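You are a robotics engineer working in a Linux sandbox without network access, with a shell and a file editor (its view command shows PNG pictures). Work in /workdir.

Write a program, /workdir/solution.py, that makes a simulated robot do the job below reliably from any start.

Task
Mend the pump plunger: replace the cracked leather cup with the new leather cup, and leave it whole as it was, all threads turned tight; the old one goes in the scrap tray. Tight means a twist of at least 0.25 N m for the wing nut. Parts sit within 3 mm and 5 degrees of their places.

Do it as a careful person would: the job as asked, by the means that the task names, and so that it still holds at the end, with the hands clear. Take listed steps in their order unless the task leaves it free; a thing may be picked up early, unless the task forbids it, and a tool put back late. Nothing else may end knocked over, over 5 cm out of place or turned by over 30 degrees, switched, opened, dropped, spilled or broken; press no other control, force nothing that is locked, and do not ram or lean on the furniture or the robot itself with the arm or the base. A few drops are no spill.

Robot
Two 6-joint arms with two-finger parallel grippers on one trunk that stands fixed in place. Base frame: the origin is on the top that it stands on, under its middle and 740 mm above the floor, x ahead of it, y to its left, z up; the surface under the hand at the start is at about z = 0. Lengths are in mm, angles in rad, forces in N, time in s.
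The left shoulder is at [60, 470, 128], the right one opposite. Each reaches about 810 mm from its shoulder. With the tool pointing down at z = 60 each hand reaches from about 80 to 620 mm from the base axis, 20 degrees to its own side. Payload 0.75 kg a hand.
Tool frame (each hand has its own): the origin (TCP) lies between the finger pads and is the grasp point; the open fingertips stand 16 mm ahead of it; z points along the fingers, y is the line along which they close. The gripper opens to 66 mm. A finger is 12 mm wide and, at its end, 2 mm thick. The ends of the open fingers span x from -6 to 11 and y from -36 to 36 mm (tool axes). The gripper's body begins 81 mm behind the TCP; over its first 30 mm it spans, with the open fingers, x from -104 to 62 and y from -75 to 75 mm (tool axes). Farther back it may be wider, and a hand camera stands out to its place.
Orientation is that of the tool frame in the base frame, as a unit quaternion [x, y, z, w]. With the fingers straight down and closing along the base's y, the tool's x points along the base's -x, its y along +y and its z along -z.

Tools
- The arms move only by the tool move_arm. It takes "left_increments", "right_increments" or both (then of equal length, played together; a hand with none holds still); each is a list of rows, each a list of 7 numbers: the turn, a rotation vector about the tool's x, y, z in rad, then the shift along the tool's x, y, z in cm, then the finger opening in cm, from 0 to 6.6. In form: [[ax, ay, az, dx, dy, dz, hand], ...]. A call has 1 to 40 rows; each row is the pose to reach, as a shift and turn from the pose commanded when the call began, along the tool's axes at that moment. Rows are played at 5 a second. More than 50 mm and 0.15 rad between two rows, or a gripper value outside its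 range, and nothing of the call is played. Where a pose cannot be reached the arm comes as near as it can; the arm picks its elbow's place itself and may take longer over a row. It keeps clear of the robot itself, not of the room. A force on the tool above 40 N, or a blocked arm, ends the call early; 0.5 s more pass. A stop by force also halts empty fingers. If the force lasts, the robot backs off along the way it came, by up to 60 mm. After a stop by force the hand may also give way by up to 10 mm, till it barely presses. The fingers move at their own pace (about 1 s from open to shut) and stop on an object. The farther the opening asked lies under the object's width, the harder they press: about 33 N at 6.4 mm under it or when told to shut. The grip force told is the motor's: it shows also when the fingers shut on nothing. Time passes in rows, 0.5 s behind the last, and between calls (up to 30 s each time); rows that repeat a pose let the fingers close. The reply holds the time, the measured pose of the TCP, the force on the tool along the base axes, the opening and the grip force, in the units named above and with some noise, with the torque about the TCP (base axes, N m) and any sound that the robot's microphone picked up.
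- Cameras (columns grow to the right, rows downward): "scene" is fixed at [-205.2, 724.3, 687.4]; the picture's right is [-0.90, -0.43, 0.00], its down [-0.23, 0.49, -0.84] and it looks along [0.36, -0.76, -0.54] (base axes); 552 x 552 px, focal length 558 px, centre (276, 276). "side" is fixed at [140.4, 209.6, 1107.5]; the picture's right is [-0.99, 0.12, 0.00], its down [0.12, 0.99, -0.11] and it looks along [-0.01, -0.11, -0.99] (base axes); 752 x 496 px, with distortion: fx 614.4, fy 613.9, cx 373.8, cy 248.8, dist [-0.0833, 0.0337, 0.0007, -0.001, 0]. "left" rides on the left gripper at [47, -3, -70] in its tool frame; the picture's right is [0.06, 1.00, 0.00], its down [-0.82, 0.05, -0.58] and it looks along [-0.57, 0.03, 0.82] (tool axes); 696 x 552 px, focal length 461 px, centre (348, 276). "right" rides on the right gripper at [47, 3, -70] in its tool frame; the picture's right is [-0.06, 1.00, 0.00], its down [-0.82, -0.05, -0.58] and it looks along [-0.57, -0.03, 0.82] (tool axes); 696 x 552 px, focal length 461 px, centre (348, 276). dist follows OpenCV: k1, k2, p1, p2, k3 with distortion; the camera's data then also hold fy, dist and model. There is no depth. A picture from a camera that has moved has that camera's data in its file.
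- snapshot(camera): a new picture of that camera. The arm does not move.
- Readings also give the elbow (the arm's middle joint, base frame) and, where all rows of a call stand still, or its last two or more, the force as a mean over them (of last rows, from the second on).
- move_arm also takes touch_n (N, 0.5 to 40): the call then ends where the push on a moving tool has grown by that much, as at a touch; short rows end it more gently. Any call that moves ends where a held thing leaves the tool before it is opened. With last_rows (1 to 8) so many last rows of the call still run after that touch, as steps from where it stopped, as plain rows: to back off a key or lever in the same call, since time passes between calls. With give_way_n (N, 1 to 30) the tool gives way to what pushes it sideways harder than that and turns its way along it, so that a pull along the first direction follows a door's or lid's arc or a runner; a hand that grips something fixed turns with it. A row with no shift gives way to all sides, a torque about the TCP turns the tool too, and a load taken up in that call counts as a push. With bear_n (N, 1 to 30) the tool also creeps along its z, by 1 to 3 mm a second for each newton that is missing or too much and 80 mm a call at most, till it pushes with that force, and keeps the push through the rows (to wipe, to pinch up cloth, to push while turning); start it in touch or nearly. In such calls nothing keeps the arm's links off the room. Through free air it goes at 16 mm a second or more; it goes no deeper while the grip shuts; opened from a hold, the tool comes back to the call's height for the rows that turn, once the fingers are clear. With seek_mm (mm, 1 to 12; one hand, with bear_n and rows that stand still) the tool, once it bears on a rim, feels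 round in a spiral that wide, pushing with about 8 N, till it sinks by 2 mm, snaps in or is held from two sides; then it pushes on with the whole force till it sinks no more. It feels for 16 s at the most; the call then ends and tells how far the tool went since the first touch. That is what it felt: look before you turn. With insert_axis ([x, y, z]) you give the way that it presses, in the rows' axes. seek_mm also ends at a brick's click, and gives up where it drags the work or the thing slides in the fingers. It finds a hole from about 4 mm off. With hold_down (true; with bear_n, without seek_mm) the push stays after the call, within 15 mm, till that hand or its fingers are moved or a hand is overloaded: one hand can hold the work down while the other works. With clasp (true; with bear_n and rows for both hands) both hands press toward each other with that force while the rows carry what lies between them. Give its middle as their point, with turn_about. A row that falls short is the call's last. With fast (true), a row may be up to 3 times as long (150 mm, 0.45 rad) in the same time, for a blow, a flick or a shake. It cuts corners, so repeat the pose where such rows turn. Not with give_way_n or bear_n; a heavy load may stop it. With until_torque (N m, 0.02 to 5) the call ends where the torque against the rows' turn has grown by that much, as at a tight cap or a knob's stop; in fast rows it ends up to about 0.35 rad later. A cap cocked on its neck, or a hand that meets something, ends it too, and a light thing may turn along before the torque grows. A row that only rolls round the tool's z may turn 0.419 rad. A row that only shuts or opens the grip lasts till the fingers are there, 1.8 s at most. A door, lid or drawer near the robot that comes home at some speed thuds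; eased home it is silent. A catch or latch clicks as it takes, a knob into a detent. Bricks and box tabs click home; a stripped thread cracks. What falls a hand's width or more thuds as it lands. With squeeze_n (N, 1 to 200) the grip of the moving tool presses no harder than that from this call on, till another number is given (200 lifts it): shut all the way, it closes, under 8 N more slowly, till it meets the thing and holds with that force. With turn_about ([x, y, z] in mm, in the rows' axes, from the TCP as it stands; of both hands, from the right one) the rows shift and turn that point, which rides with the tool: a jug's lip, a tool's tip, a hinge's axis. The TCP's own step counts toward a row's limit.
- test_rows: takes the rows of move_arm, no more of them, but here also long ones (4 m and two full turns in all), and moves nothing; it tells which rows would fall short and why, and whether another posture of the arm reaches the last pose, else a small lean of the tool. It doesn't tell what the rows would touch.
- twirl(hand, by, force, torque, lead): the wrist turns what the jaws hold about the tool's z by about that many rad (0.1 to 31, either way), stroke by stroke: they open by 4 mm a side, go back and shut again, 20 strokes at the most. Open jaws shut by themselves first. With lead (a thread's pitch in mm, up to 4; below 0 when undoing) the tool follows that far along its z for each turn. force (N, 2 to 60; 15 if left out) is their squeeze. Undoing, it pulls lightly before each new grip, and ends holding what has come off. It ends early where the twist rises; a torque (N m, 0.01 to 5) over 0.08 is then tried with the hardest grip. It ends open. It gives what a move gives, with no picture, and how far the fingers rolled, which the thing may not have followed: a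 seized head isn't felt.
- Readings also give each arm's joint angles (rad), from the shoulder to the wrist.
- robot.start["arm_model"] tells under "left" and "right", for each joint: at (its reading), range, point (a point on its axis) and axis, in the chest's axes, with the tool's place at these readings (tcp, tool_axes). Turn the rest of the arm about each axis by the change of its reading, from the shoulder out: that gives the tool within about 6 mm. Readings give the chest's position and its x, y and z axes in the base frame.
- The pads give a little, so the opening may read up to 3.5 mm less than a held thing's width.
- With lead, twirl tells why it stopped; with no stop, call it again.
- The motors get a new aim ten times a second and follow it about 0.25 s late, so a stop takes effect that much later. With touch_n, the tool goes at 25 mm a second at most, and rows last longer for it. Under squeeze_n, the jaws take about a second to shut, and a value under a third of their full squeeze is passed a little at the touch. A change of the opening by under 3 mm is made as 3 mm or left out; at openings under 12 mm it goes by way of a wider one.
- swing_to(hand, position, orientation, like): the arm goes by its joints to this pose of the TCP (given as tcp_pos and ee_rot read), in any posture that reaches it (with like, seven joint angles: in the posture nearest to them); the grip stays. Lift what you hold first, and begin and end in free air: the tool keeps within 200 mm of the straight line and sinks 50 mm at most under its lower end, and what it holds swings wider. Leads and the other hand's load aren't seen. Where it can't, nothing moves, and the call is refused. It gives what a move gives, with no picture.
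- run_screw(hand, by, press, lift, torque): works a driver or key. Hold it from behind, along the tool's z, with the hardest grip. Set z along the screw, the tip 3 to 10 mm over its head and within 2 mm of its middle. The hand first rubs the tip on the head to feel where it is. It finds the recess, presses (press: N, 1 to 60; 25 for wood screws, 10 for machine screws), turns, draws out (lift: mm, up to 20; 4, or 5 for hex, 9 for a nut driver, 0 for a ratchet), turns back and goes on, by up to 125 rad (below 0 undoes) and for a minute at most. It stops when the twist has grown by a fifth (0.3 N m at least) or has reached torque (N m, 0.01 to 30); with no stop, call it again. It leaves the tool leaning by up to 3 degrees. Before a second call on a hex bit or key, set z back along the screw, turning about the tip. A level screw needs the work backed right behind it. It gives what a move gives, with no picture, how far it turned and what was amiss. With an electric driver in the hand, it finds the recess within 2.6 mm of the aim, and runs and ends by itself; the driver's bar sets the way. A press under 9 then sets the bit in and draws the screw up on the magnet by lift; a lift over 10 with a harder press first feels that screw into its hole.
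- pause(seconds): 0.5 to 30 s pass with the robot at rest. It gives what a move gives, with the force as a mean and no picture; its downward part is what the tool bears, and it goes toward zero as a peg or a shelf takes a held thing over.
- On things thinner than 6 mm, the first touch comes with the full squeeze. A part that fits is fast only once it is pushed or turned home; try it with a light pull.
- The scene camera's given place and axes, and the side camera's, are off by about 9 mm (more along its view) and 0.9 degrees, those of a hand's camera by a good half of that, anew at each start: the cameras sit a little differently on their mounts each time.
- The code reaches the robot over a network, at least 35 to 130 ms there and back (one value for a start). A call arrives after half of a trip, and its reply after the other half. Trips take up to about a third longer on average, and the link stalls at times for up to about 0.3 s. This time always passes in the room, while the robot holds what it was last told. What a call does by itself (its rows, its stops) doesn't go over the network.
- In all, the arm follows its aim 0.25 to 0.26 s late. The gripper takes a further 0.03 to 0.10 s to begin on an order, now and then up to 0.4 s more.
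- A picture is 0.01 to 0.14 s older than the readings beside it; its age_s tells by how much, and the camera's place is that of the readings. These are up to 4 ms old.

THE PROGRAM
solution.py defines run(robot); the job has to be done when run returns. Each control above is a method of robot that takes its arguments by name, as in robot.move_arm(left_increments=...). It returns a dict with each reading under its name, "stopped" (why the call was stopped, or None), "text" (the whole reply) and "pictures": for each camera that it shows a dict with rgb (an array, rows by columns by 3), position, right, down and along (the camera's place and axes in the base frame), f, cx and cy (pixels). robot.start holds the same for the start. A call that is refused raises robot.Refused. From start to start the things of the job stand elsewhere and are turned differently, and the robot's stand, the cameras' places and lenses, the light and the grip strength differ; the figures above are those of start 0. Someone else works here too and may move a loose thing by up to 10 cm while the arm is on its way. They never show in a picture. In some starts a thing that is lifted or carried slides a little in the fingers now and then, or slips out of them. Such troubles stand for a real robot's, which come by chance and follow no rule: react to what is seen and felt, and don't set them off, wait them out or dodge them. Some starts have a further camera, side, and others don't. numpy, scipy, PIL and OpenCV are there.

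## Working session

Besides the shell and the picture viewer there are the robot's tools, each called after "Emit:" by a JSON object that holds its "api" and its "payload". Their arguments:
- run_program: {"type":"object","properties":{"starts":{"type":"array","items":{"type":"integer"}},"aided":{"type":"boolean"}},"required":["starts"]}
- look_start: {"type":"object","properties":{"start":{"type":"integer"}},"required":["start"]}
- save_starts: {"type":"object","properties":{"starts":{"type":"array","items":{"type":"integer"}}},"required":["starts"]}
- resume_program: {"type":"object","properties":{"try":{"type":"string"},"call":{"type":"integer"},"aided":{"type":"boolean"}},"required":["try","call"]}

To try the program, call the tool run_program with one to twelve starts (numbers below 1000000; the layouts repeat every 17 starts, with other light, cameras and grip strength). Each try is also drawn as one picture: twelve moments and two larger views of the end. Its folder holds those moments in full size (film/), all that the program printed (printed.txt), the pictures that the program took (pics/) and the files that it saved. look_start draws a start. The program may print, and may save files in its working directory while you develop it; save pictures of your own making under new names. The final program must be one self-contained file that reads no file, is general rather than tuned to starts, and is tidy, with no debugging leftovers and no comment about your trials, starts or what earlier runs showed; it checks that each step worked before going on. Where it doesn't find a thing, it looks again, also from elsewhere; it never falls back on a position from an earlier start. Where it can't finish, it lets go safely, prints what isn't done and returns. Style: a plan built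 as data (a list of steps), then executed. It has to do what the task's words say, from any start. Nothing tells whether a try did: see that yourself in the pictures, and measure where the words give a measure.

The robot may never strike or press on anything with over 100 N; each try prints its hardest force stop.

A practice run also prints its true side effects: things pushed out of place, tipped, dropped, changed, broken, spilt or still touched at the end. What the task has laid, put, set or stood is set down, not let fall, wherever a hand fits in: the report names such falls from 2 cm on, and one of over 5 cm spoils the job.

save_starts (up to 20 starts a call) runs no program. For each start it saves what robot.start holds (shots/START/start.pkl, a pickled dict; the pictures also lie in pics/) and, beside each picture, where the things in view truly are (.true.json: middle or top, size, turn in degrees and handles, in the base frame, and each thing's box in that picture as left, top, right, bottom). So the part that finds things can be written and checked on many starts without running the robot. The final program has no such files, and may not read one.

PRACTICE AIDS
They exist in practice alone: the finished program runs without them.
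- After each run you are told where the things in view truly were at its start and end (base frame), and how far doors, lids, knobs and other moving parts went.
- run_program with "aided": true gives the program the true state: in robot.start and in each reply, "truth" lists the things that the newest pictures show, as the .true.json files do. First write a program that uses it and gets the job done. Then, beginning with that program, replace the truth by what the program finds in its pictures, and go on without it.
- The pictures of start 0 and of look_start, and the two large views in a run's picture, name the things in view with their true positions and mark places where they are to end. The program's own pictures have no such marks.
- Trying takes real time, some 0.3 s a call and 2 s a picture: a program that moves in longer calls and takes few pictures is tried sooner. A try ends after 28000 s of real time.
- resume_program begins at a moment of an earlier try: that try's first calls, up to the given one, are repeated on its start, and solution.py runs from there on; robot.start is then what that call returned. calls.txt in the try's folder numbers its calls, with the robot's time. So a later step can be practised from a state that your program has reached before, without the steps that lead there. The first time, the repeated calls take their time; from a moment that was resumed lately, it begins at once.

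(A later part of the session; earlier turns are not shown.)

```bash
cd /workdir && cat src/d_arm.py src/e_space.py
```

```text
# ---------------------------------------------------------------- an arm

JOINTS = [0, 1, 3, 4, 5, 6]
# Spread of an arm's unknown errors: joint offsets, sag of shoulder and elbow
# per N m, turn and shift of the camera's mount, shift of the whole arm.
ERROR_SPREAD = np.r_[np.array([1, 1, 1, 2.5, 2.5, 2.5, 0.12, 0.12, 0.35, 0.35, 0.35]) * DEG, 4, 4, 4, 1, 1, 1]
FRICTION = np.array([0.15, 0.65, 0.45, 0.25, 0.25, 0.1]) * DEG
# Balls (x, y, z, radius) in the tool frame that cover the open hand.
HAND = np.array([(2, side * y, z, radius) for side in (-1, 1)
                 for y, z, radius in ((35, 9, 8), (42, -10, 12), (47, -42, 17), (42, -112, 42))]
                + [(-70, 0, -112, 42), (47, 0, -88, 24), (0, 0, -180, 45)], float)
FULL_STRETCH = 0.985
MOST_ROLL = 2.85
LEAN_RANGE = (-0.65, 0.82)    # in which the hand's body stays off the table
OPEN = 66.0
FINGERS = [(corners, None) for corners in fingers(OPEN)]


class Arm:
    """One arm. Its poses are true ones: readings corrected by what its camera has seen."""

    def __init__(self, robot, side):
        self.robot, self.side = robot, side
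        start = robot.start
        model = start["arm_model"][side]
        chest = np.array(start["chest position"], float)
        self.zero = np.array(model["at"])[JOINTS]
        self.limits = np.array(model["range"])[JOINTS]
        self.points = np.array(model["point"])[JOINTS] + chest
        self.axes = np.array(model["axis"])[JOINTS]
        self.axes /= np.linalg.norm(self.axes, axis=1)[:, None]
        self.tool = Rotation.from_matrix(np.transpose(model["tool_axes"])).as_matrix(), model["tcp"] + chest
        self.shoulder = self.points[1]
        self.upper, self.fore, self.hand = np.linalg.norm(np.diff([*self.points[[1, 2, 4]], self.tool[1]], axis=0), axis=1)
        self.inward = -np.sign(self.shoulder[1])
        self.sense = -np.sign(self.axes[5] @ self.tool[0][:, 2])
        self.errors = np.zeros(len(ERROR_SPREAD))
        sign = 1 if side == "left" else -1
        axes = [[0.06 * sign, 0.9982, 0], [-0.8167, 0.0492 * sign, -0.575], [-0.574, 0.0345 * sign, 0.8182]]
        self.mount = Rotation.from_matrix(np.transpose(axes)).as_matrix(), np.array([47.2, -2.87 * sign, -70.2])
        self.read(start)
        self.aim = self.q.copy()
        self.grip = OPEN
        self.lag = np.column_stack([np.zeros(6), FRICTION])
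        self.lag_doubt = np.array([np.diag([0.4 * DEG, 0.4 * f]) ** 2 for f in FRICTION])
        self.camera_offsets = []
        self.sightings = []
        self.finger_edges = []
        self.held = self.hold = self.width = self.lost = None
        self.astray = False

    # -- kinematics

    def chain(self, q):
        R, shift, points, axes = np.eye(3), np.zeros(3), [], []
        for axis, point, angle in zip(self.axes, self.points, q - self.zero):
            points.append(R @ point + shift)
            axes.append(R @ axis)
            step = turn(axis * angle)
            shift = R @ (point - step @ point) + shift
            R = R @ step
        return R @ self.tool[0], R @ self.tool[1] + shift, np.array(points), np.array(axes)

    def jacobian(self, q):
        R, p, points, axes = self.chain(q)
        return R, p, np.vstack([axes.T, np.cross(axes, p - points).T])

    def joints_for(self, R, p, q):
        """Joint angles near q that give this pose by the arm's own model, or None."""
        q = q.copy()
        for _ in range(40):
            R_now, p_now, J = self.jacobian(q)
            step = np.linalg.lstsq(J, np.r_[turn_of(R @ R_now.T), p - p_now], rcond=None)[0]
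            q += step * min(1, 0.3 / max(abs(step).max(), 1e-9))
            if abs(step).max() < 1e-6:
                return q if np.all((q > self.limits[:, 0]) & (q < self.limits[:, 1])) else None
        return None

    def bent(self, q, errors):
        """How far each joint truly stands from its reading."""
        _, _, points, axes = self.chain(q)
        levers = [np.cross(points[4] - points[j], -UP) @ axes[j] for j in (1, 2)]
        loads = np.array(levers) * [0.015, 0.014] - [6.0, 4.3] * np.sign(levers)
        return errors[:6] + np.r_[0, errors[6:8] * loads, 0, 0, 0]

    def tool_pose(self, q, errors):
        R, p = self.chain(q + self.bent(q, errors))[:2]
        return R, p + errors[14:17]

    def camera_mount(self, errors):
        return turn(errors[8:11]) @ self.mount[0], self.mount[1] + errors[11:14]

    def camera_pose(self, q, errors):
        R, p = self.tool_pose(q, errors)
        R_mount, p_mount = self.camera_mount(errors)
        return R @ R_mount, p + R @ p_mount

    def readings_for(self, R, p, near):
        """The joint readings at which the tool truly has this pose, or None."""
        q = self.joints_for(R, p - self.errors[14:17], near)
        return None if q is None else q - self.bent(q, self.errors)

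    def stretch(self, p):
        """The share of its length that the arm needs to stand upright at p."""
        return np.linalg.norm(p + UP * self.hand - self.shoulder) / (self.upper + self.fore)

    def strain(self, p):
        """About how many mm a place lies beyond the ring in which the arm moves at ease."""
        return max(600 * (self.stretch(p) - FULL_STRETCH), 200 - apart(p, self.shoulder), 0)

    def roll(self, yaw, p):
        """The wrist's roll; it is zero with the camera toward the shoulder."""
        return wrap(yaw - bearing(self.shoulder - p))

    def yaw_for(self, roll, p):
        return bearing(self.shoulder - p) + roll

    def orientation(self, yaw, p, lean=0.0):
        """The tool's axes in a pose; beyond its lean, the hand points outward as far as the reach demands."""
        out = p - self.shoulder
        span, longest = np.linalg.norm(out), FULL_STRETCH * (self.upper + self.fore)
        outward = np.arcsin(out[2] / span) + np.arcsin(np.clip(
            (span ** 2 + self.hand ** 2 - longest ** 2) / (2 * self.hand * span), -1, 1))
        down = np.column_stack([heading(yaw), heading(yaw - np.pi / 2), -UP])
        return turn(heading(bearing(out) - np.pi / 2) * max(outward, 0)) @ down @ turn([0, -lean, 0])

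    def grasp(self, yaw, lean, point, floor, aside=0.0):
        """The pose that has a point between the pads, this far to the camera side, and the fingertips at this height."""
        R = self.orientation(yaw, at_height(point, floor + 16), lean)
        p = point - R[:, 0] * aside
        return Pose(yaw, p + R[:, 2] * (floor + lowest(FINGERS, R) - p[2]) / R[2, 2], lean)

    def landing(self, yaw, place, share=1.0):
        """The pose that sets the held part down at a place, with this share of the lean that would right it."""
        axis = self.hold.R[:, 2]
        lean = share * np.clip(np.arctan2(-axis[0], -axis[2]), *LEAN_RANGE)
        R = self.orientation(yaw, place + UP * 16, lean)
        p = place - R @ self.hold.p + UP * lowest(KINDS[self.held].shape, R @ self.hold.R)
        return Pose(yaw, at_height(p, max(p[2], place[2] + lowest(FINGERS, R))), lean)

    def body(self, yaw, p, lean=0.0):
        """Balls that cover the hand, the forearm and the upper arm's outer half."""
        R = self.orientation(yaw, p, lean)
        wrist = p - self.hand * R[:, 2]
        span = np.linalg.norm(wrist - self.shoulder)
        way = (wrist - self.shoulder) / span
        along = (self.upper ** 2 - self.fore ** 2 + span ** 2) / (2 * span)
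        across = (UP - way * way[2]) / np.hypot(*way[:2])
        elbow = self.shoulder + way * along + across * np.sqrt(max(self.upper ** 2 - along ** 2, 0))
        links = np.vstack([np.linspace(wrist, elbow, 6), np.linspace(elbow, self.shoulder, 6)[1:3]])
        return np.vstack([np.c_[HAND[:, :3] @ R.T + p, HAND[:, 3]], np.c_[links, np.full(len(links), 42)]])

    @property
    def frame(self):
        return self.tool_pose(self.q, self.errors)

    @property
    def position(self):
        return self.frame[1]

    @property
    def yaw(self):
        return bearing(self.frame[0][:, 1]) + np.pi / 2

    @property
    def pose(self):
        R, p = self.frame
        return Pose(self.yaw, p, -turn_of(self.orientation(self.yaw, p).T @ R)[1])

    @property
    def calibrated(self):
        return len(self.sightings) >= 3 and bool(self.finger_edges)

    # -- readings

    def read(self, reply):
        self.reply = reply
        self.opening = reply[self.side + "_opening"]
        self.squeeze = reply[self.side + "_grasp_force"]
        self.force = np.array(reply[self.side + "_ft_force"], float)
        self.moment = np.array(reply[self.side + "_moment"], float)
        self.read_pose = (Rotation.from_quat(reply[self.side + "_ee_rot"]).as_matrix(),
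                          np.array(reply[self.side + "_tcp_pos"], float))
        q = np.array(reply[self.side + "_joint angles"])[JOINTS]
        R, p, J = self.jacobian(q)
        noise = np.array([6e-4] * 3 + [0.08] * 3 + [6e-4] * 6)
        gaps = np.r_[turn_of(self.read_pose[0] @ R.T), self.read_pose[1] - p, np.zeros(6)]
        self.q = q + np.linalg.lstsq(np.vstack([J, np.eye(6)]) / noise[:, None], gaps / noise, rcond=None)[0]

    def look(self):
        """A picture from the hand; it also shows anew how the held part sits in the fingers."""
        view = View(self.robot.snapshot(camera=self.side)["pictures"][self.side])
        R = view.pose[0] @ self.mount[0].T
        p = view.pose[1] - R @ self.mount[1]
        self.camera_offsets.append(p - self.read_pose[1])
        q = self.joints_for(R, p - np.median(self.camera_offsets, 0), self.q)
        self.q = view.q = self.q if q is None else q
        if not self.finger_edges and self.opening > 50:
            self.sight_fingers(view)
        view.pose = self.camera_mount(self.errors)
        for corners in fingers(self.opening):
            root, tip, heel, back = view.project(corners)
            side = 0 if root[0] < tip[0] else view.size[0]
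            view.hide([(side, min(root[1], 290)), root, tip, heel, heel + 3 * (back - heel), (side, 2000)])
        if self.held:
            self.sight_hold(view)
        view.pose = self.camera_pose(view.q, self.errors)
        return view

    def sight_hold(self, view):
        shape = squeezed(self.held, self.opening)
        guesses = [self.hold._replace(p=self.hold.p + [x, 0, z]) for x in range(-6, 7) for z in (-3, 0, 3, 6)]
        fit = view.match(shape, guesses, [2, 0.3, 2, 0.01, 0.1, 0.1 * (self.held == NUT)], 1.2, 6)
        self.hold = fit if fit.share > 0.55 else self.hold._replace(share=0.0)
        for points, _ in placed(shape, self.hold.R, self.hold.p):
            view.hide(cv2.convexHull(view.project(points).astype(np.float32)))

    # -- calibration

    def sight_fingers(self, view):
        """Find where the camera sits on the hand from the fingers' outline."""
        points, ways = [], []
        for corners, side in zip(fingers(self.opening), (-1, 1)):
            for a, b, first, last, count in ((1, 0, 0.05, 0.5, 25), (1, 2, 0.2, 0.8, 8), (2, 3, 0.05, 0.8, 25)):
                points += [corners[a] + (corners[b] - corners[a]) * t for t in np.linspace(first, last, count)]
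                ways += [(corners[b] - corners[a]) * side * (1 if b == 0 else -1)] * count
        points, ways = np.array(points), np.array(ways)

        def outline(mount):
            pixels = view.lens.project(mount, points)
            along = view.lens.project(mount, points + 0.01 * ways) - pixels
            return pixels, along[:, ::-1] * [1, -1] / np.linalg.norm(along, axis=1)[:, None]

        signal = cv2.GaussianBlur(view.signals["finger"], (0, 0), 2)
        pixels, normals = outline(self.mount)
        shifts = np.mgrid[-14:14.1:1, -14:14.1:1, -22:22.1:2].reshape(3, -1).T @ self.mount[0].T
        pixels = view.lens.project(self.mount, points[::3] - shifts[:, None])
        inside, outside = (view.sample(signal, pixels + width * normals[::3], np.nan) for width in (-6, 6))
        errors = self.errors.copy()
        errors[11:14] = shifts[np.nansum(np.clip(inside - outside, -0.5, 0.5), 1).argmax()]
        for reach in (12, 6, 3):
            pixels, normals = outline(self.camera_mount(errors))
            pixels, good = view.nearest_edge("finger", pixels, normals, reach)
            good &= view.shows(pixels)
            edges = Edges(points[good], pixels[good], normals[good], None, len(points))
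            errors = robust_fit(lambda e: (edges.gaps(view.lens, self.camera_mount(e)), edges.weights),
                                errors, ERROR_SPREAD, np.zeros(len(errors)), reach / 4)
        if np.sum(abs(edges.gaps(view.lens, self.camera_mount(errors))) < 1) > 0.78 * len(points):
            self.finger_edges.append((view.lens, edges))
            self.errors[8:14] = errors[8:14]

    def calibrate(self, vise, settled):
        """Fit the arm's errors to all sightings of the vise; returns the vise's pose, refined unless settled."""
        count = len(self.errors)

        def residuals(x):
            errors, R, p = x[:count], turn(UP * x[-1]), np.r_[x[count:-1], 0]
            parts = [(edges.gaps(lens, self.camera_mount(errors)), edges.weights) for lens, edges in self.finger_edges]
            parts += [(edges.gaps(lens, self.camera_pose(q, errors), edges.points @ R.T + p), edges.weights)
                      for lens, q, edges in self.sightings]
            return tuple(map(np.concatenate, zip(*parts)))

        x = np.r_[self.errors, vise.p[:2], vise.yaw]
        spread = np.r_[ERROR_SPREAD, np.array([40, 40, 0.3]) * (1e-4 if settled else 1)]
        centre = np.r_[np.zeros(count), x[count:]]
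        for scale in (30, 5, 1):
            x = robust_fit(residuals, x, spread, centre, scale, 2)
        self.errors = x[:count]
        return vise if settled else upright(np.r_[x[count:-1], 0], x[-1])

    # -- motion

    def send(self, rows, **options):
        rows = [[float(value) for value in (*row, self.grip / 10)] for row in rows]
        reply = self.robot.move_arm(**{self.side + "_increments": rows}, **options)
        self.read(reply)
        if reply["stopped"] or "bear_n" in options:
            self.aim = self.q.copy()
            self.lag_doubt[:, 0, 0] += (0.6 * DEG) ** 2
        if self.held and (self.opening < self.width - 6 or "left the tool" in (reply["stopped"] or "")):
            self.lost, self.held = self.held, None
            raise Trouble("the %s left the fingers" % self.lost)
        if any(float(length) > 2 for length in re.findall(r"short by ([\d.]+) mm", reply["text"])):
            self.aim, self.astray = self.q + self.lag[:, 0], True
            raise Trouble("the %s arm fell short of its aim" % self.side)
        return reply["stopped"]

    def swing_to_aim(self):
        """After falling short, make the commanded pose a known one again."""
        R, p = self.chain(self.aim)[:2]
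        self.astray = False
        self.read(self.robot.swing_to(hand=self.side, position=p.tolist(), like=np.insert(self.aim, 2, 0).tolist(),
                                      orientation=Rotation.from_matrix(R).as_quat().tolist()))

    def play(self, aims, **options):
        """One call through these commanded joint angles; returns why it was stopped, if it was."""
        R0, p0 = self.chain(self.aim)[:2]
        poses = [self.chain(q)[:2] for q in aims]
        self.aim = np.array(aims[-1])
        return self.send([(*turn_of(R0.T @ R), *(R0.T @ (p - p0) / 10)) for R, p in poses], **options)

    def spin(self, angle, step=0.4, **options):
        """Turn the wrist alone, anticlockwise as seen from above."""
        self.aim = self.aim + np.eye(6)[5] * self.sense * angle
        turns = np.linspace(0, -angle, int(np.ceil(abs(angle) / step)) + 1)[1:]
        return self.send([(0, 0, part, 0, 0, 0) for part in turns], **options)

    def shut(self, force):
        self.grip = 0.0
        self.play([self.aim], squeeze_n=force)

    def open(self):
        self.grip, self.held = OPEN, None
        self.play([self.aim])

    def poses(self, waypoints, step):
        """Poses along straight lines through these, the wrist rolling evenly."""
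        poses = [self.pose]
        for goal in waypoints:
            ends = [np.r_[self.roll(yaw, p), lean, p] for yaw, p, lean in (poses[-1], goal)]
            change = ends[1] - ends[0]
            count = int(np.ceil(max(1, np.linalg.norm(change[2:]) / step, np.linalg.norm(change[:2]) / 0.13)))
            poses += [Pose(self.yaw_for(x[0], x[2:]), x[2:], x[1]) for x in np.linspace(*ends, count + 1)[1:]]
        return poses[1:]

    def path(self, waypoints, step):
        """The joint readings along the way through these poses, or None if it leaves the arm's reach."""
        path = [self.q]
        for pose in self.poses(waypoints, step):
            path.append(self.readings_for(self.orientation(*pose), pose.p, path[-1]))
            if path[-1] is None:
                return None
        return path[1:]

    def move(self, *waypoints, step=30.0, rest=1, free=True):
        """Go through these poses, each joint led by the lag that its friction gives it."""
        path = self.path(waypoints, step)
        if path is None:
            raise Trouble("the %s arm cannot reach %s" % (self.side, np.round(waypoints[-1].p)))
        aims, start, before, way = [self.aim], self.q, self.q, np.zeros(6)
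        for q in path:
            moving = abs(q - before) > 0.06 * DEG
            way = np.where(moving, np.sign(q - before), way)
            before = np.where(moving, q, before)
            lead, wanted = self.aim - self.q, self.lag[:, 0] + way * self.lag[:, 1]
            stuck = free & (len(path) == 1) & (way * (lead - wanted) > 0)
            aims += self.rows_between(aims[-1], q + np.where(stuck, lead, wanted))
        aims += [aims[-1]] * rest
        for first in range(1, len(aims), 40):
            stopped = self.play(aims[first:first + 40])
            if stopped:
                raise Trouble("the %s arm met something (%s)" % (self.side, stopped))
        if free:
            self.learn_lag(np.where(abs(self.q - start) > 0.15 * DEG, way, 0))

    def rows_between(self, first, last):
        (R0, p0), (R1, p1) = self.chain(first)[:2], self.chain(last)[:2]
        count = max(1, np.linalg.norm(turn_of(R0.T @ R1)) / 0.143, np.linalg.norm(p1 - p0) / 45)
        return list(np.linspace(first, last, int(np.ceil(count)) + 1)[1:])

    def learn_lag(self, way):
        """Per joint, filter the steady lag and the friction's share of it."""
        for j in np.flatnonzero(way):
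            h = np.array([1, way[j]])
            doubt = self.lag_doubt[j] + np.diag([0.06 * DEG, 0.01 * DEG]) ** 2
            gain = doubt @ h / (h @ doubt @ h + (0.15 * DEG) ** 2)
            self.lag[j] += gain * (self.aim[j] - self.q[j] - h @ self.lag[j])
            self.lag[j, 1] = np.clip(self.lag[j, 1], 0.3 * FRICTION[j], 3 * FRICTION[j])
            self.lag_doubt[j] = doubt - np.outer(gain, h @ doubt)

    def settle(self, pose, level=0.6, height=1.5, tries=6):
        """Correct the resting pose till it is this near."""
        for _ in range(tries):
            if apart(self.position, pose.p) > level or abs(self.position[2] - pose.p[2]) > height:
                self.move(pose, rest=0)


# ---------------------------------------------------------------- the room for the arms

GRIP_HEIGHT = 18.5    # of the TCP over a part's underside; the fingertips end just above that
HOVER = 62.0          # of the TCP over the table, to look at a part before gripping it
OVER_ROD = 212.0      # of the TCP, with a held part clear of the stud
HIGH = 325.0          # of the TCP, clear of all that stands on the table
ROLLS = np.arange(-165, 166, 15) * DEG


class Prism(namedtuple("Prism", "p yaw half radius top")):
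    """An upright obstacle over a rectangle with round corners."""

    def gaps(self, points):
        local = abs((points[..., :2] - self.p[:2]) @ turn(UP * self.yaw)[:2, :2]) - self.half
        side = np.linalg.norm(np.maximum(local, 0), axis=-1) - self.radius
        above = points[..., 2] - self.top
        return np.where((side > 0) & (above > 0), np.hypot(side, above), np.maximum(side, above))


def post(p, radius, top):
    return Prism(p, 0.0, (0, 0), radius, top)


def vise_prisms(vise):
    bounds = [(points.min(0), points.max(0)) for points, _ in VISE]
    return [Prism(vise.p + vise.R @ (low + high) / 2, vise.yaw, (high - low)[:2] / 2, 2, high[2] + 2) for low, high in bounds]


def tray_prisms(tray):
    walls = [Prism(tray.p + tray.R[:, i] * side * (72, 57)[i], tray.yaw, (72 * i, 57 * (1 - i)), 4, 28)
             for i in (0, 1) for side in (-1, 1)]
    return [Prism(tray.p, tray.yaw, (72, 57), 0, -100), *walls]


class Space:
    """Known things as prisms, and all else on the table as cells that no picture has shown empty."""

    CELL = 10.0
    CORNER = np.array([-500.0, -800.0, 0.0])
    SIZE = (131, 161, 29)

    def __init__(self, arms):
        self.floor = self.CORNER + self.CELL * np.dstack([*np.indices(self.SIZE[:2]), np.zeros(self.SIZE[:2])])
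        self.empty = np.zeros(self.SIZE, bool)
        self.known = np.zeros(self.SIZE[:2], bool)
        self.arms = arms
        self.things = {}
        self.shunned = []
        self.distance = None
        self.put("mast", post(np.zeros(3), 55, 80), post(np.zeros(3), 28, 1000))
        for arm in arms:
            self.put(arm.side + " base", post(arm.shoulder, 110, 20), post(arm.shoulder, 92, 170))
            outside = arm.shoulder - [0, arm.inward * 1130, 0]
            self.things["the unseen room on the " + arm.side] = [Prism(outside, 0.0, (2000, 0), 1000, 2000)]

    def put(self, name, *prisms):
        self.things[name] = prisms
        for prism in prisms:
            self.known |= prism.gaps(self.floor - UP * 1000) < 25
        self.distance = None

    def carve(self, view):
        """Cells through which the picture shows the table are empty."""
        index = np.nonzero(~self.empty)
        points = self.CORNER + self.CELL * np.transpose(index)
        pixels = view.project(points)
        wood = cv2.erode(view.colours["wood"] * (view.hidden == 0), np.ones((5, 5), np.uint8))
        self.empty[index] = ((points - view.pose[1]) @ view.pose[0][:, 2] > 30) & (view.sample(wood, pixels) > 0.5)
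        self.distance = None

    def bare(self):
        """The table's top, where a picture has shown it free."""
        labels = ndimage.label(ndimage.binary_opening(self.empty[..., 0], np.ones((3, 3))))[0]
        return (labels > 0) & np.isin(labels, labels[self.known])

    def unknown(self):
        """Cells over the table that may belong to something else; what has a small foot is taken to be low."""
        bare, table = self.bare(), np.zeros(self.SIZE[:2], np.uint8)
        if bare.any():
            cv2.fillConvexPoly(table, cv2.convexHull(np.argwhere(bare.T).astype(np.int32)), 1)
        feet = ndimage.label(ndimage.binary_opening((table > 0) & ~self.empty[..., 0] & ~self.known, np.ones((3, 3))))[0]
        tallest = (feet > 0) * (4 + 1.2 * np.sqrt(np.bincount(feet.ravel())[feet]))
        return (np.arange(self.SIZE[2]) < tallest[..., None]) & ~self.empty

    def prisms(self, ignore):
        arms = [Prism((arm.shoulder + arm.position) / 2, bearing(arm.position - arm.shoulder),
                      (apart(arm.shoulder, arm.position) / 2, 0), 70, 700) for arm in self.arms if arm not in ignore]
        return arms + [prism for name, prisms in self.things.items() if name not in ignore for prism in prisms]

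    def gaps(self, balls, ignore=()):
        """How far each ball (x, y, z, radius) is from the nearest obstacle."""
        if self.distance is None:
            solid = self.unknown()
            self.distance = ndimage.distance_transform_edt(~solid) if solid.any() else np.full(self.SIZE, 99.0)
        index = np.moveaxis((balls[..., :3] - self.CORNER) / self.CELL, -1, 0)
        level = ndimage.map_coordinates(self.distance, index, order=1, mode="nearest")
        gaps = self.CELL * np.hypot(level, np.maximum(index[2] - self.SIZE[2] + 1, 0))
        return np.min([gaps] + [prism.gaps(balls) for prism in self.prisms(ignore)], 0) - balls[..., 3]

    def clearances(self, arm, poses, ignore=()):
        """For each pose, how far the hand and how far the links behind it keep from everything."""
        gaps = self.gaps(np.array([arm.body(*pose) for pose in poses]), (arm, *ignore))
        return np.column_stack([gaps[:, :len(HAND)].min(1), gaps[:, len(HAND):].min(1)])

    def rank(self, arm, place, poses, costs=0.0):
        """These poses for working at one place, each with its clearance: roomy ones with little roll first."""
        here = [name for name, prisms in self.things.items()
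                if name in ("rod", *KINDS) and prisms[0].gaps(at_height(place, 0)) <= 0]
        gaps = self.clearances(arm, poses, here + self.arms)
        rolls = np.array([abs(arm.roll(pose.yaw, pose.p)) for pose in poses])
        slants = np.array([abs(arm.orientation(*pose)[2, 1]) for pose in poses])
        room = np.minimum(gaps[:, 0], 30) + 10 * np.minimum(gaps[:, 0], 0)
        order = np.argsort(costs - room + 3 * rolls + 200 * slants + 1e4 * (rolls > MOST_ROLL))
        return [(poses[i], gaps[i].min()) for i in order]

    def best_pose(self, arm, p):
        """(pose, clearance) of an upright hand at p."""
        return self.rank(arm, p, [Pose(arm.yaw_for(roll, p), p) for roll in ROLLS])[0]

    def route(self, arm, goal):
        """Waypoints up, across and down to the goal: the shortest way that keeps clear; None if there is none."""
        start = arm.pose
        roll = (arm.roll(start.yaw, start.p) + arm.roll(goal.yaw, goal.p)) / 2
        across = heading(bearing(goal.p - start.p) + np.pi / 2)
        routes = []
        for level in sorted({max(start.p[2], goal.p[2], z) for z in (130 * (apart(start.p, goal.p) > 40), 220, 325)}):
            for aside in (0, 80, -80, 170, -170):
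                middle = at_height((start.p + goal.p) / 2 + aside * across, level)
                waypoints = [start.at_height(level), Pose(arm.yaw_for(roll, middle), middle, (start.lean + goal.lean) / 2),
                             goal.at_height(level), goal]
                poses = [start] + arm.poses(waypoints, 25)
                gaps = self.clearances(arm, poses)
                steps = np.linalg.norm(np.diff([pose.p for pose in poses], axis=0), axis=1)
                gone = np.r_[0, np.cumsum(steps)][:, None]
                wanted = np.minimum(30, np.minimum(gaps[0] + gone / 3, gaps[-1] + (gone[-1] - gone) / 3))
                strain = max(arm.strain(pose.p) for pose in poses)
                routes.append((steps.sum() + 40 * (wanted - gaps).max(0).sum() + 5 * strain, waypoints))
        routes.sort(key=lambda route: route[0])
        return next((waypoints for cost, waypoints in routes if cost < routes[0][0] + 600 and arm.path(waypoints, 40)), None)

    def lookout(self, arm, near):
        """A place high over the table, near a point, where the hand has room to turn all round."""
        places = self.floor[::4, ::4].reshape(-1, 3) + UP * HIGH
        room = self.gaps(np.c_[places + UP * 112, np.full(len(places), 115)], self.arms)
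        costs = [apart(p, near) + 5 * arm.strain(p) for p in places] - 10 * np.minimum(room, 30)
        return places[costs.argmin()]

    def parking(self, arms, near):
        """A bare place near a point, with room for the hand of each of these arms."""
        room = ndimage.distance_transform_edt(self.bare() | self.known & ~self.unknown()[..., 0]) * self.CELL
        room = np.min([room] + [prism.gaps(self.floor) for prism in self.prisms(arms)], 0)
        cost = np.linalg.norm(self.floor - at_height(near, 0), axis=2) - 3 * np.minimum(room, 80)
        for arm in arms:
            reach = np.linalg.norm(self.floor - at_height(arm.shoulder, 0), axis=2)
            cost += 4 * np.maximum(reach - 480, 0) + 4 * np.maximum(230 - reach, 0) + 1e4 * (reach > 580)
        for place in self.shunned:
            cost += 1e4 * (np.linalg.norm(self.floor - place, axis=2) < 60)
        cost += 1e4 * ((room < 45) | ~ndimage.binary_erosion(self.bare(), iterations=3))
        while cost.min() < 5e3:
            place = self.floor[np.unravel_index(cost.argmin(), cost.shape)]
            if all(self.best_pose(arm, place + UP * GRIP_HEIGHT)[1] > 15 for arm in arms):
                return place
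            cost += 1e4 * (np.linalg.norm(self.floor - place, axis=2) < 25)
        raise Trouble("no free place on the table")
```

```bash
cd /workdir && sed -n 1,330p src/f_job.py
```

```text
# ---------------------------------------------------------------- the job

HUB_FLAT = 22.5 * DEG
ASKEW = 5 * DEG
TIGHT = 0.45          # N m beyond the wrist's friction: the 0.25 asked for, with a margin
TIGHT_ENOUGH = 0.35
MIDDLE = np.array([200.0, 0.0, 0.0])
LOOKOUTS = [MIDDLE + [x, side * y, 0] for x, y in ((60, 120), (60, 330), (-200, 220)) for side in (1, -1)]


def lies_in(tray, p, margin):
    return np.all(abs((p - tray.p) @ tray.R)[:2] < np.array([72, 57]) - margin)


class Job:
    def __init__(self, robot):
        self.robot = robot
        self.arms = [Arm(robot, "left"), Arm(robot, "right")]
        self.space = Space(self.arms)
        self.vise = None
        self.false_vises = []
        self.stack = [OLD_CUP, PLATE, COLLAR, NUT]
        self.places = {}
        self.last_seen = {}
        self.mistaken = []
        self.failed_yaws = []
        self.camera_poses = {}

    # -- moving about

    def nearest(self, p):
        return min(self.arms, key=lambda arm: apart(arm.shoulder, p))

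    def able(self, p):
        """The arms with reach and room to work at p, the one nearer to the vise first."""
        arms = [arm for arm in self.arms if arm.stretch(p) < FULL_STRETCH - 0.005]
        gaps = {arm: self.space.best_pose(arm, p)[1] for arm in arms or [self.nearest(p)]}
        arms = [arm for arm in gaps if gaps[arm] >= min(0, max(gaps.values()))]
        return sorted(arms, key=lambda arm: apart(arm.shoulder, self.vise.p))

    def travel(self, arm, goal):
        route = self.space.route(arm, goal)
        if route is None:
            raise Trouble("the %s arm has no way to %s" % (arm.side, np.round(goal.p)))
        arm.move(*route)

    def hover(self, arm, ranked, height):
        """Go over the first of these poses that has room and is in reach; returns it."""
        for pose, gap in ranked:
            route = gap > -15 and self.space.route(arm, pose.at_height(height))
            if route and arm.path(route + [pose], 40):
                arm.move(*route)
                return pose
        raise Trouble("there is no room for the %s hand at %s" % (arm.side, np.round(pose.p)))

    def rise(self, arm):
        over_rod = self.vise and apart(arm.position, self.vise.p) < 60
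        height = OVER_ROD if over_rod else HOVER
        if arm.position[2] < height - 5:
            arm.move(arm.pose.at_height(height), step=8 if arm.held else 20, free=not arm.held)

    def park(self, arm):
        if abs(arm.position[1]) < 285 or arm.position[2] < HIGH - 15:
            home = at_height(arm.shoulder + heading(arm.inward * 45 * DEG) * 240, HIGH)
            self.travel(arm, Pose(arm.yaw_for(0, home), home))

    def make_way(self, arm):
        for other in self.arms:
            if other is not arm:
                self.park(other)
        return arm

    def use(self, arm):
        """Clear the other arm away, and calibrate this one if that is still to do."""
        self.make_way(arm)
        if self.vise and not arm.calibrated:
            self.calibrate(arm)
        return arm

    def face(self, arm, target, roll, height):
        """Bring the camera to look at a point, steeply and from about this side if there is room."""
        poses, costs = [], []
        for slope in (0.55, 0.8, 1.05):
            for aside in np.arange(-3.0, 3.1, 0.2):
                yaw = arm.yaw_for(roll + aside, target)
                p = at_height(target + heading(yaw) * (slope * (height + 70 - target[2]) - 47), height)
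                poses.append(Pose(yaw, p))
                costs.append(10 * abs(aside) + 60 * slope + arm.strain(p) + 1000 * (abs(arm.roll(yaw, p)) > MOST_ROLL))
        room = np.minimum(self.space.clearances(arm, poses), 30).sum(1)
        self.travel(arm, poses[np.argmax(3 * room - costs)])

    # -- finding things

    def fixed_views(self):
        views = {name: View(self.robot.snapshot(camera=name)["pictures"][name])
                 for name in self.robot.start["pictures"] if name not in ("left", "right")}
        for name, view in views.items():
            if name not in self.camera_poses:
                seen = view.find_vise(self.stack, self.vise.p, [self.vise.yaw], 0.015)
                if seen.share > 0.65:
                    view.anchor(seen, self.vise)
                    self.camera_poses[name] = view.pose
            if name in self.camera_poses:
                view.pose = self.camera_poses[name]
                self.space.carve(view)
            for arm in self.arms:
                view.hide_balls(arm.body(*arm.pose) + [0, 0, 0, 20])
        return list(views.values())

    def scan(self, near):
        """Pictures all round from a hand high over the table near a place."""
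        arm, views = self.use(self.nearest(near)), []
        p = self.space.lookout(arm, near)
        for roll in sorted((-2.5, -1.25, 0, 1.25, 2.5), reverse=bool(arm.roll(arm.yaw, arm.position) > 0)):
            self.travel(arm, Pose(arm.yaw_for(roll, p), p))
            views.append(arm.look())
            if arm.calibrated:
                self.space.carve(views[-1])
        return views

    def guess_vise(self):
        """Poses of the vise as one picture after another suggests them."""
        pictures = sorted(self.robot.start["pictures"].items(), key=lambda item: item[0] in ("left", "right"))
        for view in chain((View(picture) for _, picture in pictures), chain.from_iterable(map(self.scan, LOOKOUTS))):
            for _, place in view.spot_vise(MIDDLE, 700):
                fit = view.find_vise(self.stack, place, np.arange(0, 360, 15) * DEG, 0.05)
                turned = view.find_vise(self.stack, place, [fit.yaw + np.pi], 0.05)
                fit = max(fit, turned, key=view.handle_share)
                if fit.share > 0.65 and view.handle_share(fit) > 0.05:
                    yield upright(at_height(fit.p, 0), fit.yaw)

    def sight_vise(self, arm):
        """Take a picture, and sharpen the arm's calibration by the vise in it."""
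        view, shape = arm.look(), vise_shape(self.stack)
        if len(arm.sightings) < 3:
            fit = view.find_vise(self.stack, self.vise.p, [self.vise.yaw], 0.07)
        else:
            fit = view.match(shape, [self.vise], [3, 3, 3, 0.012, 0.012, 0.012], 4)
        if fit.share > 0.55:
            edges = view.edges(placed(shape, fit.R, fit.p), 2.5)
            edges.points = (edges.points - fit.p) @ fit.R
            arm.sightings = arm.sightings[:5] + arm.sightings[5:][-3:] + [(view.lens, view.q, edges)]
            self.vise = arm.calibrate(self.vise, settled="vise" in self.space.things)
            view.pose = arm.camera_pose(view.q, arm.errors)
        return view

    def calibrate(self, arm):
        """Look at the vise from three sides; returns the pictures."""
        views = []
        for roll in (0, 1.3, -1.3, 0.6, -0.6):
            if not arm.calibrated:
                self.face(arm, self.vise.p + UP * 30, roll, HIGH)
                views.append(self.sight_vise(arm))
        if not arm.calibrated:
            raise Trouble("the %s hand's camera does not find the vise" % arm.side)
        for view in views:
            view.pose = arm.camera_pose(view.q, arm.errors)
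            self.space.carve(view)
        return views

    def spot(self, name, views, near, reach):
        """Find a loose thing in these pictures and note its place; None if they do not show it."""
        if name == TRAY:
            fits = [fit for fit in [find_tray(views, near, reach)] if fit.share > 0.3]
        else:
            level = TRAY_FLOOR * (TRAY in self.places and lies_in(self.places[TRAY], near, 0))
            taken = [fit.p for other, fit in self.places.items() if other not in (name, TRAY)] + self.mistaken
            fits = [fit for view in views for fit in view.find(name, at_height(near, level), reach)
                    if all(apart(fit.p, p) > 20 for p in taken)]
        if not fits:
            return None
        fit = self.places[name] = max(fits, key=lambda fit: fit.share)
        self.last_seen.setdefault(name, fit.p)
        self.space.put(name, *tray_prisms(fit) if name == TRAY else [post(fit.p, *KINDS[name].bulk)])
        return fit

    def forget(self, name, near):
        self.places.pop(name, None)
        self.space.things.pop(name, None)
        self.last_seen[name] = at_height(near, 0)

    def locate(self, name):
        """Where a loose thing is; if that is not known, look for it from ever more places."""
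        def viewpoints():
            yield self.scan(near)
            yield self.fixed_views()
            yield from map(self.scan, sorted(LOOKOUTS, key=lambda p: apart(p, near)))

        if name not in self.places:
            near = self.last_seen.get(name, self.vise.p)
            if not any(self.spot(name, views, near, 250) or self.spot(name, views, MIDDLE, 750)
                       for views in viewpoints()):
                raise Trouble("the %s is nowhere to be seen" % name)
        return self.places[name]

    def look_at_rod(self, arm, roll=0.0):
        """A picture from just over the stud; a held part is kept out of the way."""
        yaw = arm.yaw_for(roll, self.vise.p)
        self.travel(arm, Pose(yaw, at_height(self.vise.p + heading(yaw) * (-24 if arm.held else 10), OVER_ROD)))
        return self.sight_vise(arm)

    def match_nut(self, view):
        guesses = [upright(self.vise.p + UP * z, yaw) for z in (151, 155, 159) for yaw in np.arange(0, 180, 12) * DEG]
        return view.match(KINDS[NUT].shape, guesses, [0.5, 0.5, 3, 0, 0, 0.2], 2.5, 5)

    def sight_nut(self, arm):
        """The nut's pose on the stud."""
        for roll in (np.clip(arm.roll(arm.yaw, arm.position), -0.5, 0.5), 1.3, -1.3):
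            fit = self.match_nut(self.look_at_rod(arm, roll))
            if fit.share > 0.5:
                return fit
        raise Trouble("no wing nut shows on the stud")

    def shows_on_rod(self, arm, name):
        """Whether the nut's outline shows on the stud, or a flat part's colour over its seat."""
        kind, view = KINDS[name], self.look_at_rod(arm)
        if name == NUT:
            return self.match_nut(view).share > 0.5
        face = lathe(*[(radius, kind.seat + kind.bulk[1]) for radius in np.linspace(8, kind.bulk[0] - 2, 4)])
        return view.sample(view.colours[kind.colour], view.project(face + self.vise.p)).mean() > 0.4

    # -- handling parts

    def holder(self, name):
        return next((arm for arm in self.arms if arm.held == name), None)

    def reach_down(self, arm, pose):
        """Lower the open fingers round something, from exactly above."""
        arm.move(pose.raised(28))
        arm.settle(pose.raised(28), height=3)
        arm.move(pose, step=8, free=False)
        if arm.position[2] > pose.p[2] + 6:
            raise Trouble("the fingers came down on something")
        arm.settle(pose, level=0.8, tries=4)

    def grip(self, arm, name, width=None):
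        least, most = width or KINDS[name].width
        arm.shut(KINDS[name].squeeze)
        if not least < arm.opening < most:
            raise Trouble("no proper hold on the %s" % name)

    def lift(self, arm, name, place):
        """Raise the gripped part from its place."""
        R, p = arm.frame
        axes = place.R if name == NUT or place.fallen else turn(UP * arm.yaw)
        arm.held, arm.width = name, arm.opening
        arm.hold = Fit(R.T @ axes, R.T @ (place.p - p) * [1, 0, 1], 1.0)
        self.stack = [other for other in self.stack if other != name]
        self.forget(name, place.p)
        self.rise(arm)

    def grasps(self, arm, name, place):
        """Ranked poses to grip a part: a standing one from above, a fallen one leaning toward its top."""
        floor = place.p[2] - lowest(KINDS[name].shape, place.R)
        if place.fallen:
            top = place.R[:, 2]
            point = place.p + top * (WING_TIPS if name == NUT else KINDS[name].bulk[1] / 2)
            ways = [(side, lean) for side in (-1, 1) for lean in (0.55, 0.3, 0.0, -0.3)]
            poses = [arm.grasp(bearing(side * top), side * lean, point, floor - 1, 3) for side, lean in ways]
            costs = [10 * side - 120 * lean for side, lean in ways]
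        else:
            flats = [place.yaw + side * HUB_FLAT + half for side in (-1, 1) for half in (0, np.pi)]
            poses = [arm.grasp(yaw, lean, place.p + UP * 7.5, floor + 2) for lean in (0, -0.25, 0.25, -0.5, 0.5)
                     for yaw in (flats if name == NUT else arm.yaw_for(ROLLS, place.p))]
            costs = [(35 + 20 * abs(pose.lean)) * bool(pose.lean) for pose in poses]
        failures = [sum(abs(wrap(pose.yaw - yaw, np.pi)) < 0.5 for yaw in self.failed_yaws) for pose in poses]
        return self.space.rank(arm, place.p, poses, costs + 40 * np.array(failures))

    def pick_up(self, arm, name):
        """Take a part from the table, looking again until it lies right under the hand."""
        for _ in range(5):
            place = self.locate(name)
            if arm not in self.able(at_height(place.p, GRIP_HEIGHT)):
                raise Trouble("the %s now lies better for the other arm" % name)
            self.places.pop(name)
            self.hover(self.make_way(arm), self.grasps(arm, name, place), HOVER)
            seen = self.spot(name, [arm.look()], place.p, 120)
            if seen is None:
                self.mistaken.append(place.p)
                self.space.things.pop(name)
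                continue
            over = [pose for pose, _ in self.grasps(arm, name, seen)[:8] if apart(pose.p, arm.position) < 12
                    and abs(wrap(pose.yaw - arm.yaw)) < 0.2 and abs(pose.lean - arm.pose.lean) < 0.1]
            if over:
                self.failed_yaws.append(over[0].yaw)
                self.reach_down(arm, over[0])
                self.grip(arm, name, WING_SPAN if name == NUT and seen.fallen else None)
                self.failed_yaws.clear()
                return self.lift(arm, name, seen)
        raise Trouble("the %s is not where it seemed to be" % name)

    def set_down(self, arm, place):
        """Put the held part down as upright as the hand can turn it, let go only then, and see it there."""
        name = arm.held
        self.space.shunned.append(place)
        ways = [(yaw, share) for yaw in arm.yaw_for(ROLLS, place) for share in (1.0, 0.5, 0.0)]
        poses = [arm.landing(yaw, place, share) for yaw, share in ways]
        ranked = self.space.rank(arm, place, poses, np.array([150 * (1 - share) for _, share in ways]))
        chosen = self.hover(arm, ranked, place[2] + HOVER)
        arm.look()
        yaw, share = next(way for way, pose in zip(ways, poses) if pose is chosen)
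        landed = arm.landing(yaw, place, share)
        arm.move(landed.raised(9), step=10, free=False)
        if arm.position[2] < landed.p[2] + 15:
            arm.move(landed.raised(-4), step=2.5, free=False)
        if arm.position[2] > landed.p[2] + 7:
            raise Trouble("something is in the way under the %s" % name)
        arm.open()
        self.space.shunned.pop()
        self.forget(name, place)
        self.rise(arm)
        if abs(landed.lean) > 0.3:
            self.travel(arm, self.space.best_pose(arm, place + UP * HOVER)[0])
        view = arm.look()
        self.mistaken.clear()
        if not self.spot(name, [view], place, 40):
            raise Trouble("the %s does not lie where it was set down" % name)
        return view

    def take(self, name, arms=()):
        """Get a part from the rod or the table into a hand, one of these if it can be; returns that hand."""
        arm = self.holder(name)
        if arm:
            return arm
        place = at_height(self.vise.p, 185) if name in self.stack else at_height(self.locate(name).p, GRIP_HEIGHT)
        arm = self.use(min(self.able(place), key=lambda arm: arm not in arms))
        if name not in self.stack:
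            self.pick_up(arm, name)
        elif name == NUT:
```

```bash
cd /workdir && sed -n '331,$p' src/f_job.py
```

```text
            self.unscrew(arm)
        else:
            seat = self.vise.p + UP * KINDS[name].seat
            pose = self.space.best_pose(arm, seat + UP * GRIP_HEIGHT)[0]
            self.look_at_rod(arm, arm.roll(pose.yaw, seat))
            self.reach_down(arm, pose)
            self.grip(arm, name)
            self.lift(arm, name, upright(seat))
        return arm

    def fetch(self, name, goal):
        """Get a part squarely into a hand that can work at the goal, by way of the table if need be."""
        for _ in range(4):
            bringers = self.able(goal)
            arm = self.take(name, bringers)
            if arm in bringers and arm.hold.tilt < ASKEW:
                return arm
            self.set_down(arm, self.space.parking([arm] if arm in bringers else self.arms, goal))
        raise Trouble("the %s cannot be brought squarely to its place" % name)

    def put_on_stud(self, arm, roll, depth):
        """Lower the held part until its bore's mouth is this far below the stud's end."""
        name = arm.held
        yaw = arm.yaw_for(roll, self.vise.p)

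        def mouth_at(z):
            mouth = arm.hold.p + arm.hold.R[:, 2] * KINDS[name].mouth
            return Pose(yaw, self.vise.p + UP * z - arm.orientation(yaw, self.vise.p + UP * 185) @ mouth)

        def entered():
            return arm.position[2] < mouth_at(STUD_TOP - depth / 2).p[2]

        self.look_at_rod(arm, roll)
        if arm.hold.tilt > ASKEW or not arm.hold.share or abs(arm.hold.p[0]) > 8:
            self.set_down(arm, self.space.parking([arm], self.vise.p))
            raise Trouble("the %s sat askew in the fingers" % name)
        arm.move(mouth_at(STUD_TOP + 9))
        arm.settle(mouth_at(STUD_TOP + 5), level=0.4, tries=8)
        arm.move(mouth_at(STUD_TOP - max(depth, 7)), step=2, free=False)
        if not entered():
            arm.play([arm.aim] * 5, bear_n=8, seek_mm=4)
        if not entered():
            raise Trouble("the %s did not go on to the stud" % name)

    # -- turning the nut

    def reach_for_hub(self, arm, nut, way):
        """Put the fingers round the hub, placed for half turns this way; returns the hand's yaw."""
        for side in (-way, way):
            middle = wrap(arm.roll(nut.yaw + side * HUB_FLAT, nut.p) + way * np.pi / 2, np.pi)
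            if abs(middle) < 1.2:
                break
        yaw = arm.yaw_for(middle - way * np.pi / 2, nut.p)
        arm.move(Pose(yaw, at_height(self.vise.p, OVER_ROD)))
        self.reach_down(arm, self.hub(yaw, nut.p[2]))
        return yaw

    def hub(self, yaw, height):
        return Pose(yaw, self.vise.p + UP * (height + GRIP_HEIGHT + 1.5))

    def regrip(self, arm, yaw, height):
        arm.open()
        arm.spin(arm.roll(yaw, self.vise.p) - arm.roll(arm.yaw, self.vise.p))
        arm.settle(self.hub(yaw, height), level=1.5, height=2.2, tries=3)

    def thread_holds(self, arm):
        """Pull lightly on the gripped nut; if it stays, or the fingers slide up its taper, ease off again."""
        aim, start, width = arm.aim.copy(), arm.position, arm.opening
        arm.move(Pose(arm.yaw, start + UP * 8), step=3, free=False)
        if arm.position[2] > start[2] + 3 and arm.opening > width - 0.5:
            return False
        arm.play([aim])
        return True

    def unscrew(self, arm):
        nut = self.sight_nut(arm)
        yaw, height = self.reach_for_hub(arm, nut, 1), nut.p[2]
        for _ in range(int((THREAD_TOP - height) * 2 / PITCH) + 6):
            self.grip(arm, NUT)
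            if arm.spin(np.pi):
                raise Trouble("the wing nut does not turn")
            height = min(height + PITCH / 2, THREAD_TOP)
            if height > THREAD_TOP - 1.2 and not self.thread_holds(arm):
                return self.lift(arm, NUT, upright(arm.position - UP * (GRIP_HEIGHT + 1.5), nut.yaw))
            self.regrip(arm, yaw, height)
        raise Trouble("the wing nut has not come off")

    # -- the steps

    def survey(self):
        """Find the vise, calibrate the nearer arm on it, and map the table."""
        self.vise = None
        self.camera_poses.clear()
        self.space = Space(self.arms)
        guess = next((fit for fit in self.guess_vise() if sum(apart(fit.p, p) < 30 for p in self.false_vises) < 2), None)
        if guess is None:
            raise Trouble("the vise is nowhere to be seen")
        arm = self.make_way(self.nearest(guess.p))
        self.vise, arm.sightings = guess, []
        self.false_vises.append(guess.p)
        views = self.calibrate(arm)
        vise = self.vise
        self.space.put("vise", *vise_prisms(vise))
        self.space.put("rod", post(vise.p, 30, 188))
        views += self.fixed_views()
        for name in (NEW_CUP, TRAY):
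            self.spot(name, views, MIDDLE, 750)
        for roll in (-1.0, 1.0):
            self.face(arm, vise.p + UP * 110, roll, 230)
            self.space.carve(self.sight_vise(arm))

    def lay_aside(self, name):
        arm = self.take(name)
        self.set_down(arm, self.space.parking([arm], self.vise.p))

    def scrap(self):
        tray = self.locate(TRAY)
        if OLD_CUP not in self.stack and not self.holder(OLD_CUP) and lies_in(tray, self.locate(OLD_CUP).p, 30):
            return
        arm = self.fetch(OLD_CUP, tray.p + UP * (TRAY_FLOOR + GRIP_HEIGHT))
        self.travel(arm, self.space.best_pose(arm, tray.p + UP * (TRAY_FLOOR + GRIP_HEIGHT))[0].at_height(HOVER + 30))
        seen = self.spot(TRAY, [arm.look()] + self.fixed_views(), tray.p, 130)
        if seen is None:
            self.set_down(arm, self.space.parking([arm], tray.p))
            self.forget(TRAY, tray.p)
        if seen is None or apart(seen.p, tray.p) > 15:
            raise Trouble("the scrap tray is no longer where it was")
        view = self.set_down(arm, seen.p + UP * TRAY_FLOOR)
        tray = self.spot(TRAY, [view], seen.p, 130)
        if tray is None or not lies_in(tray, self.places[OLD_CUP].p, 30):
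            raise Trouble("the cracked cup does not lie in the tray")

    def fit(self, name):
        arm = self.nearest(self.vise.p)
        if name not in self.stack:
            seat = self.vise.p + UP * KINDS[name].seat
            arm = self.fetch(name, at_height(seat, 185))
            yaw = self.space.best_pose(arm, seat + UP * GRIP_HEIGHT)[0].yaw
            self.put_on_stud(arm, arm.roll(yaw, seat), 10)
            seated = Pose(yaw, seat - arm.orientation(yaw, seat + UP * GRIP_HEIGHT) @ arm.hold.p)
            arm.move(seated.raised(-4), step=5, free=False)
            if arm.position[2] > seated.p[2] + 4:
                raise Trouble("the %s sticks on the rod" % name)
            arm.open()
            self.rise(arm)
            self.stack.append(name)
        if not self.shows_on_rod(self.use(arm), name):
            self.stack.remove(name)
            self.forget(name, self.vise.p)
            raise Trouble("the %s does not show on the rod" % name)

    def start_nut(self):
        if NUT in self.stack:
            return
        arm = self.fetch(NUT, at_height(self.vise.p, 185))
        self.put_on_stud(arm, np.pi / 2, STUD_TOP - THREAD_TOP)
        if arm.spin(-np.pi, step=0.25, until_torque=0.2):
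            arm.spin(np.pi / 2 - arm.roll(arm.yaw, arm.position))
            raise Trouble("the wing nut binds at the start of the thread")
        if not self.thread_holds(arm):
            raise Trouble("the wing nut has not taken the thread")
        arm.open()
        self.rise(arm)
        self.stack.append(NUT)

    def run_down(self):
        self.start_nut()
        arm, seat = self.use(self.nearest(self.vise.p)), KINDS[NUT].seat
        nut = self.sight_nut(arm)
        yaw, height = self.reach_for_hub(arm, nut, -1), nut.p[2]
        for _ in range(int((height - seat) * 2 / PITCH) + 4):
            self.grip(arm, NUT)
            if arm.spin(-np.pi, step=0.4 if height > seat + 2.5 else 0.15, until_torque=0.2):
                break
            height = max(height - PITCH / 2, seat)
            self.regrip(arm, yaw, height)
        arm.open()
        self.rise(arm)
        height = self.sight_nut(arm).p[2]
        if height > seat + 1.7:
            if height > nut.p[2] - 1:
                self.unscrew(arm)
            raise Trouble("the wing nut has not come down on the collar")

    def tighten(self):
        """Grip the nut by its wing tips and raise the twist in small steps."""
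        arm = self.use(self.nearest(self.vise.p))
        nut = self.sight_nut(arm)
        yaw = arm.yaw_for(0.4 + wrap(arm.roll(nut.yaw + np.pi / 2, nut.p) - 0.4, np.pi), nut.p)
        arm.move(Pose(yaw + 0.1, at_height(self.vise.p, OVER_ROD)))
        frictions = []
        for _ in range(3):
            arm.spin(-0.1 / 3)
            frictions.append(arm.moment[2])
        friction = max(np.mean(frictions), 0)
        self.reach_down(arm, Pose(yaw, self.vise.p + UP * (KINDS[NUT].seat + 26)))
        self.grip(arm, NUT, WING_SPAN)
        twist = most = 0.0
        for _ in range(40):
            arm.spin(-np.clip((TIGHT - twist) / 11, 0.012, 0.04))
            if arm.opening < WING_SPAN[0]:
                raise Trouble("the fingers slid off the wing tips")
            twist = arm.moment[2] - friction
            most = max(most, twist)
            if twist >= TIGHT or twist < most - 0.15:
                break
        arm.open()
        self.rise(arm)
        if most < TIGHT_ENOUGH:
            raise Trouble("the twist reached only %.2f N m" % most)
        print("The wing nut is tightened with %.2f N m." % most)

    def withdraw(self):
        for arm in self.arms:
            self.park(arm)

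    # -- after a step has gone wrong

    def recover(self):
        """Get the hands into free air, and see whether a lost part has stayed on the rod."""
        self.mistaken.clear()
        for arm in self.arms:
            if not arm.held and arm.grip < OPEN:
                arm.open()
            self.rise(arm)
            if arm.astray:
                arm.swing_to_aim()
            if arm.lost:
                name, arm.lost = arm.lost, None
                self.forget(name, arm.position)
                if apart(arm.position, self.vise.p) < 40 and self.shows_on_rod(arm, name):
                    self.stack.append(name)

    def let_go(self):
        for arm in self.arms:
            if arm.held:
                self.set_down(arm, self.space.parking([arm], arm.position))


PLAN = [
    ("find the vise", Job.survey),
    ("find the new cup", Job.locate, NEW_CUP),
    ("find the scrap tray", Job.locate, TRAY),
    ("unscrew the wing nut", Job.take, NUT),
    ("lay the wing nut aside", Job.lay_aside, NUT),
    ("lay the collar aside", Job.lay_aside, COLLAR),
    ("lay the follower plate aside", Job.lay_aside, PLATE),
    ("put the cracked cup in the scrap tray", Job.scrap),
    ("fit the new cup", Job.fit, NEW_CUP),
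    ("fit the follower plate", Job.fit, PLATE),
    ("fit the collar", Job.fit, COLLAR),
    ("start the wing nut on its thread", Job.start_nut),
    ("run the wing nut down", Job.run_down),
    ("tighten the wing nut", Job.tighten),
    ("draw the hands back", Job.withdraw),
]
WAY_OUT = [
    ("get the hands free", Job.recover),
    ("set down what is held", Job.let_go),
    ("draw the hands back", Job.withdraw),
]


def perform(job, step, attempts):
    """Do one step, recovering between attempts; tells whether it worked."""
    what, action, *arguments = step
    for attempt in range(attempts):
        try:
            if attempt:
                job.recover()
            action(job, *arguments)
            return True
        except (Trouble, job.robot.Refused) as trouble:
            print("Trying to %s: %s." % (what, trouble))
    return False


def run(robot):
    job = Job(robot)
    for index, step in enumerate(PLAN):
        if not perform(job, step, 7):
            for way_out in WAY_OUT:
                perform(job, way_out, 2)
            print("Not done: %s." % "; ".join(what for what, *_ in PLAN[index:]))
            return
    print("The plunger is mended.")
```

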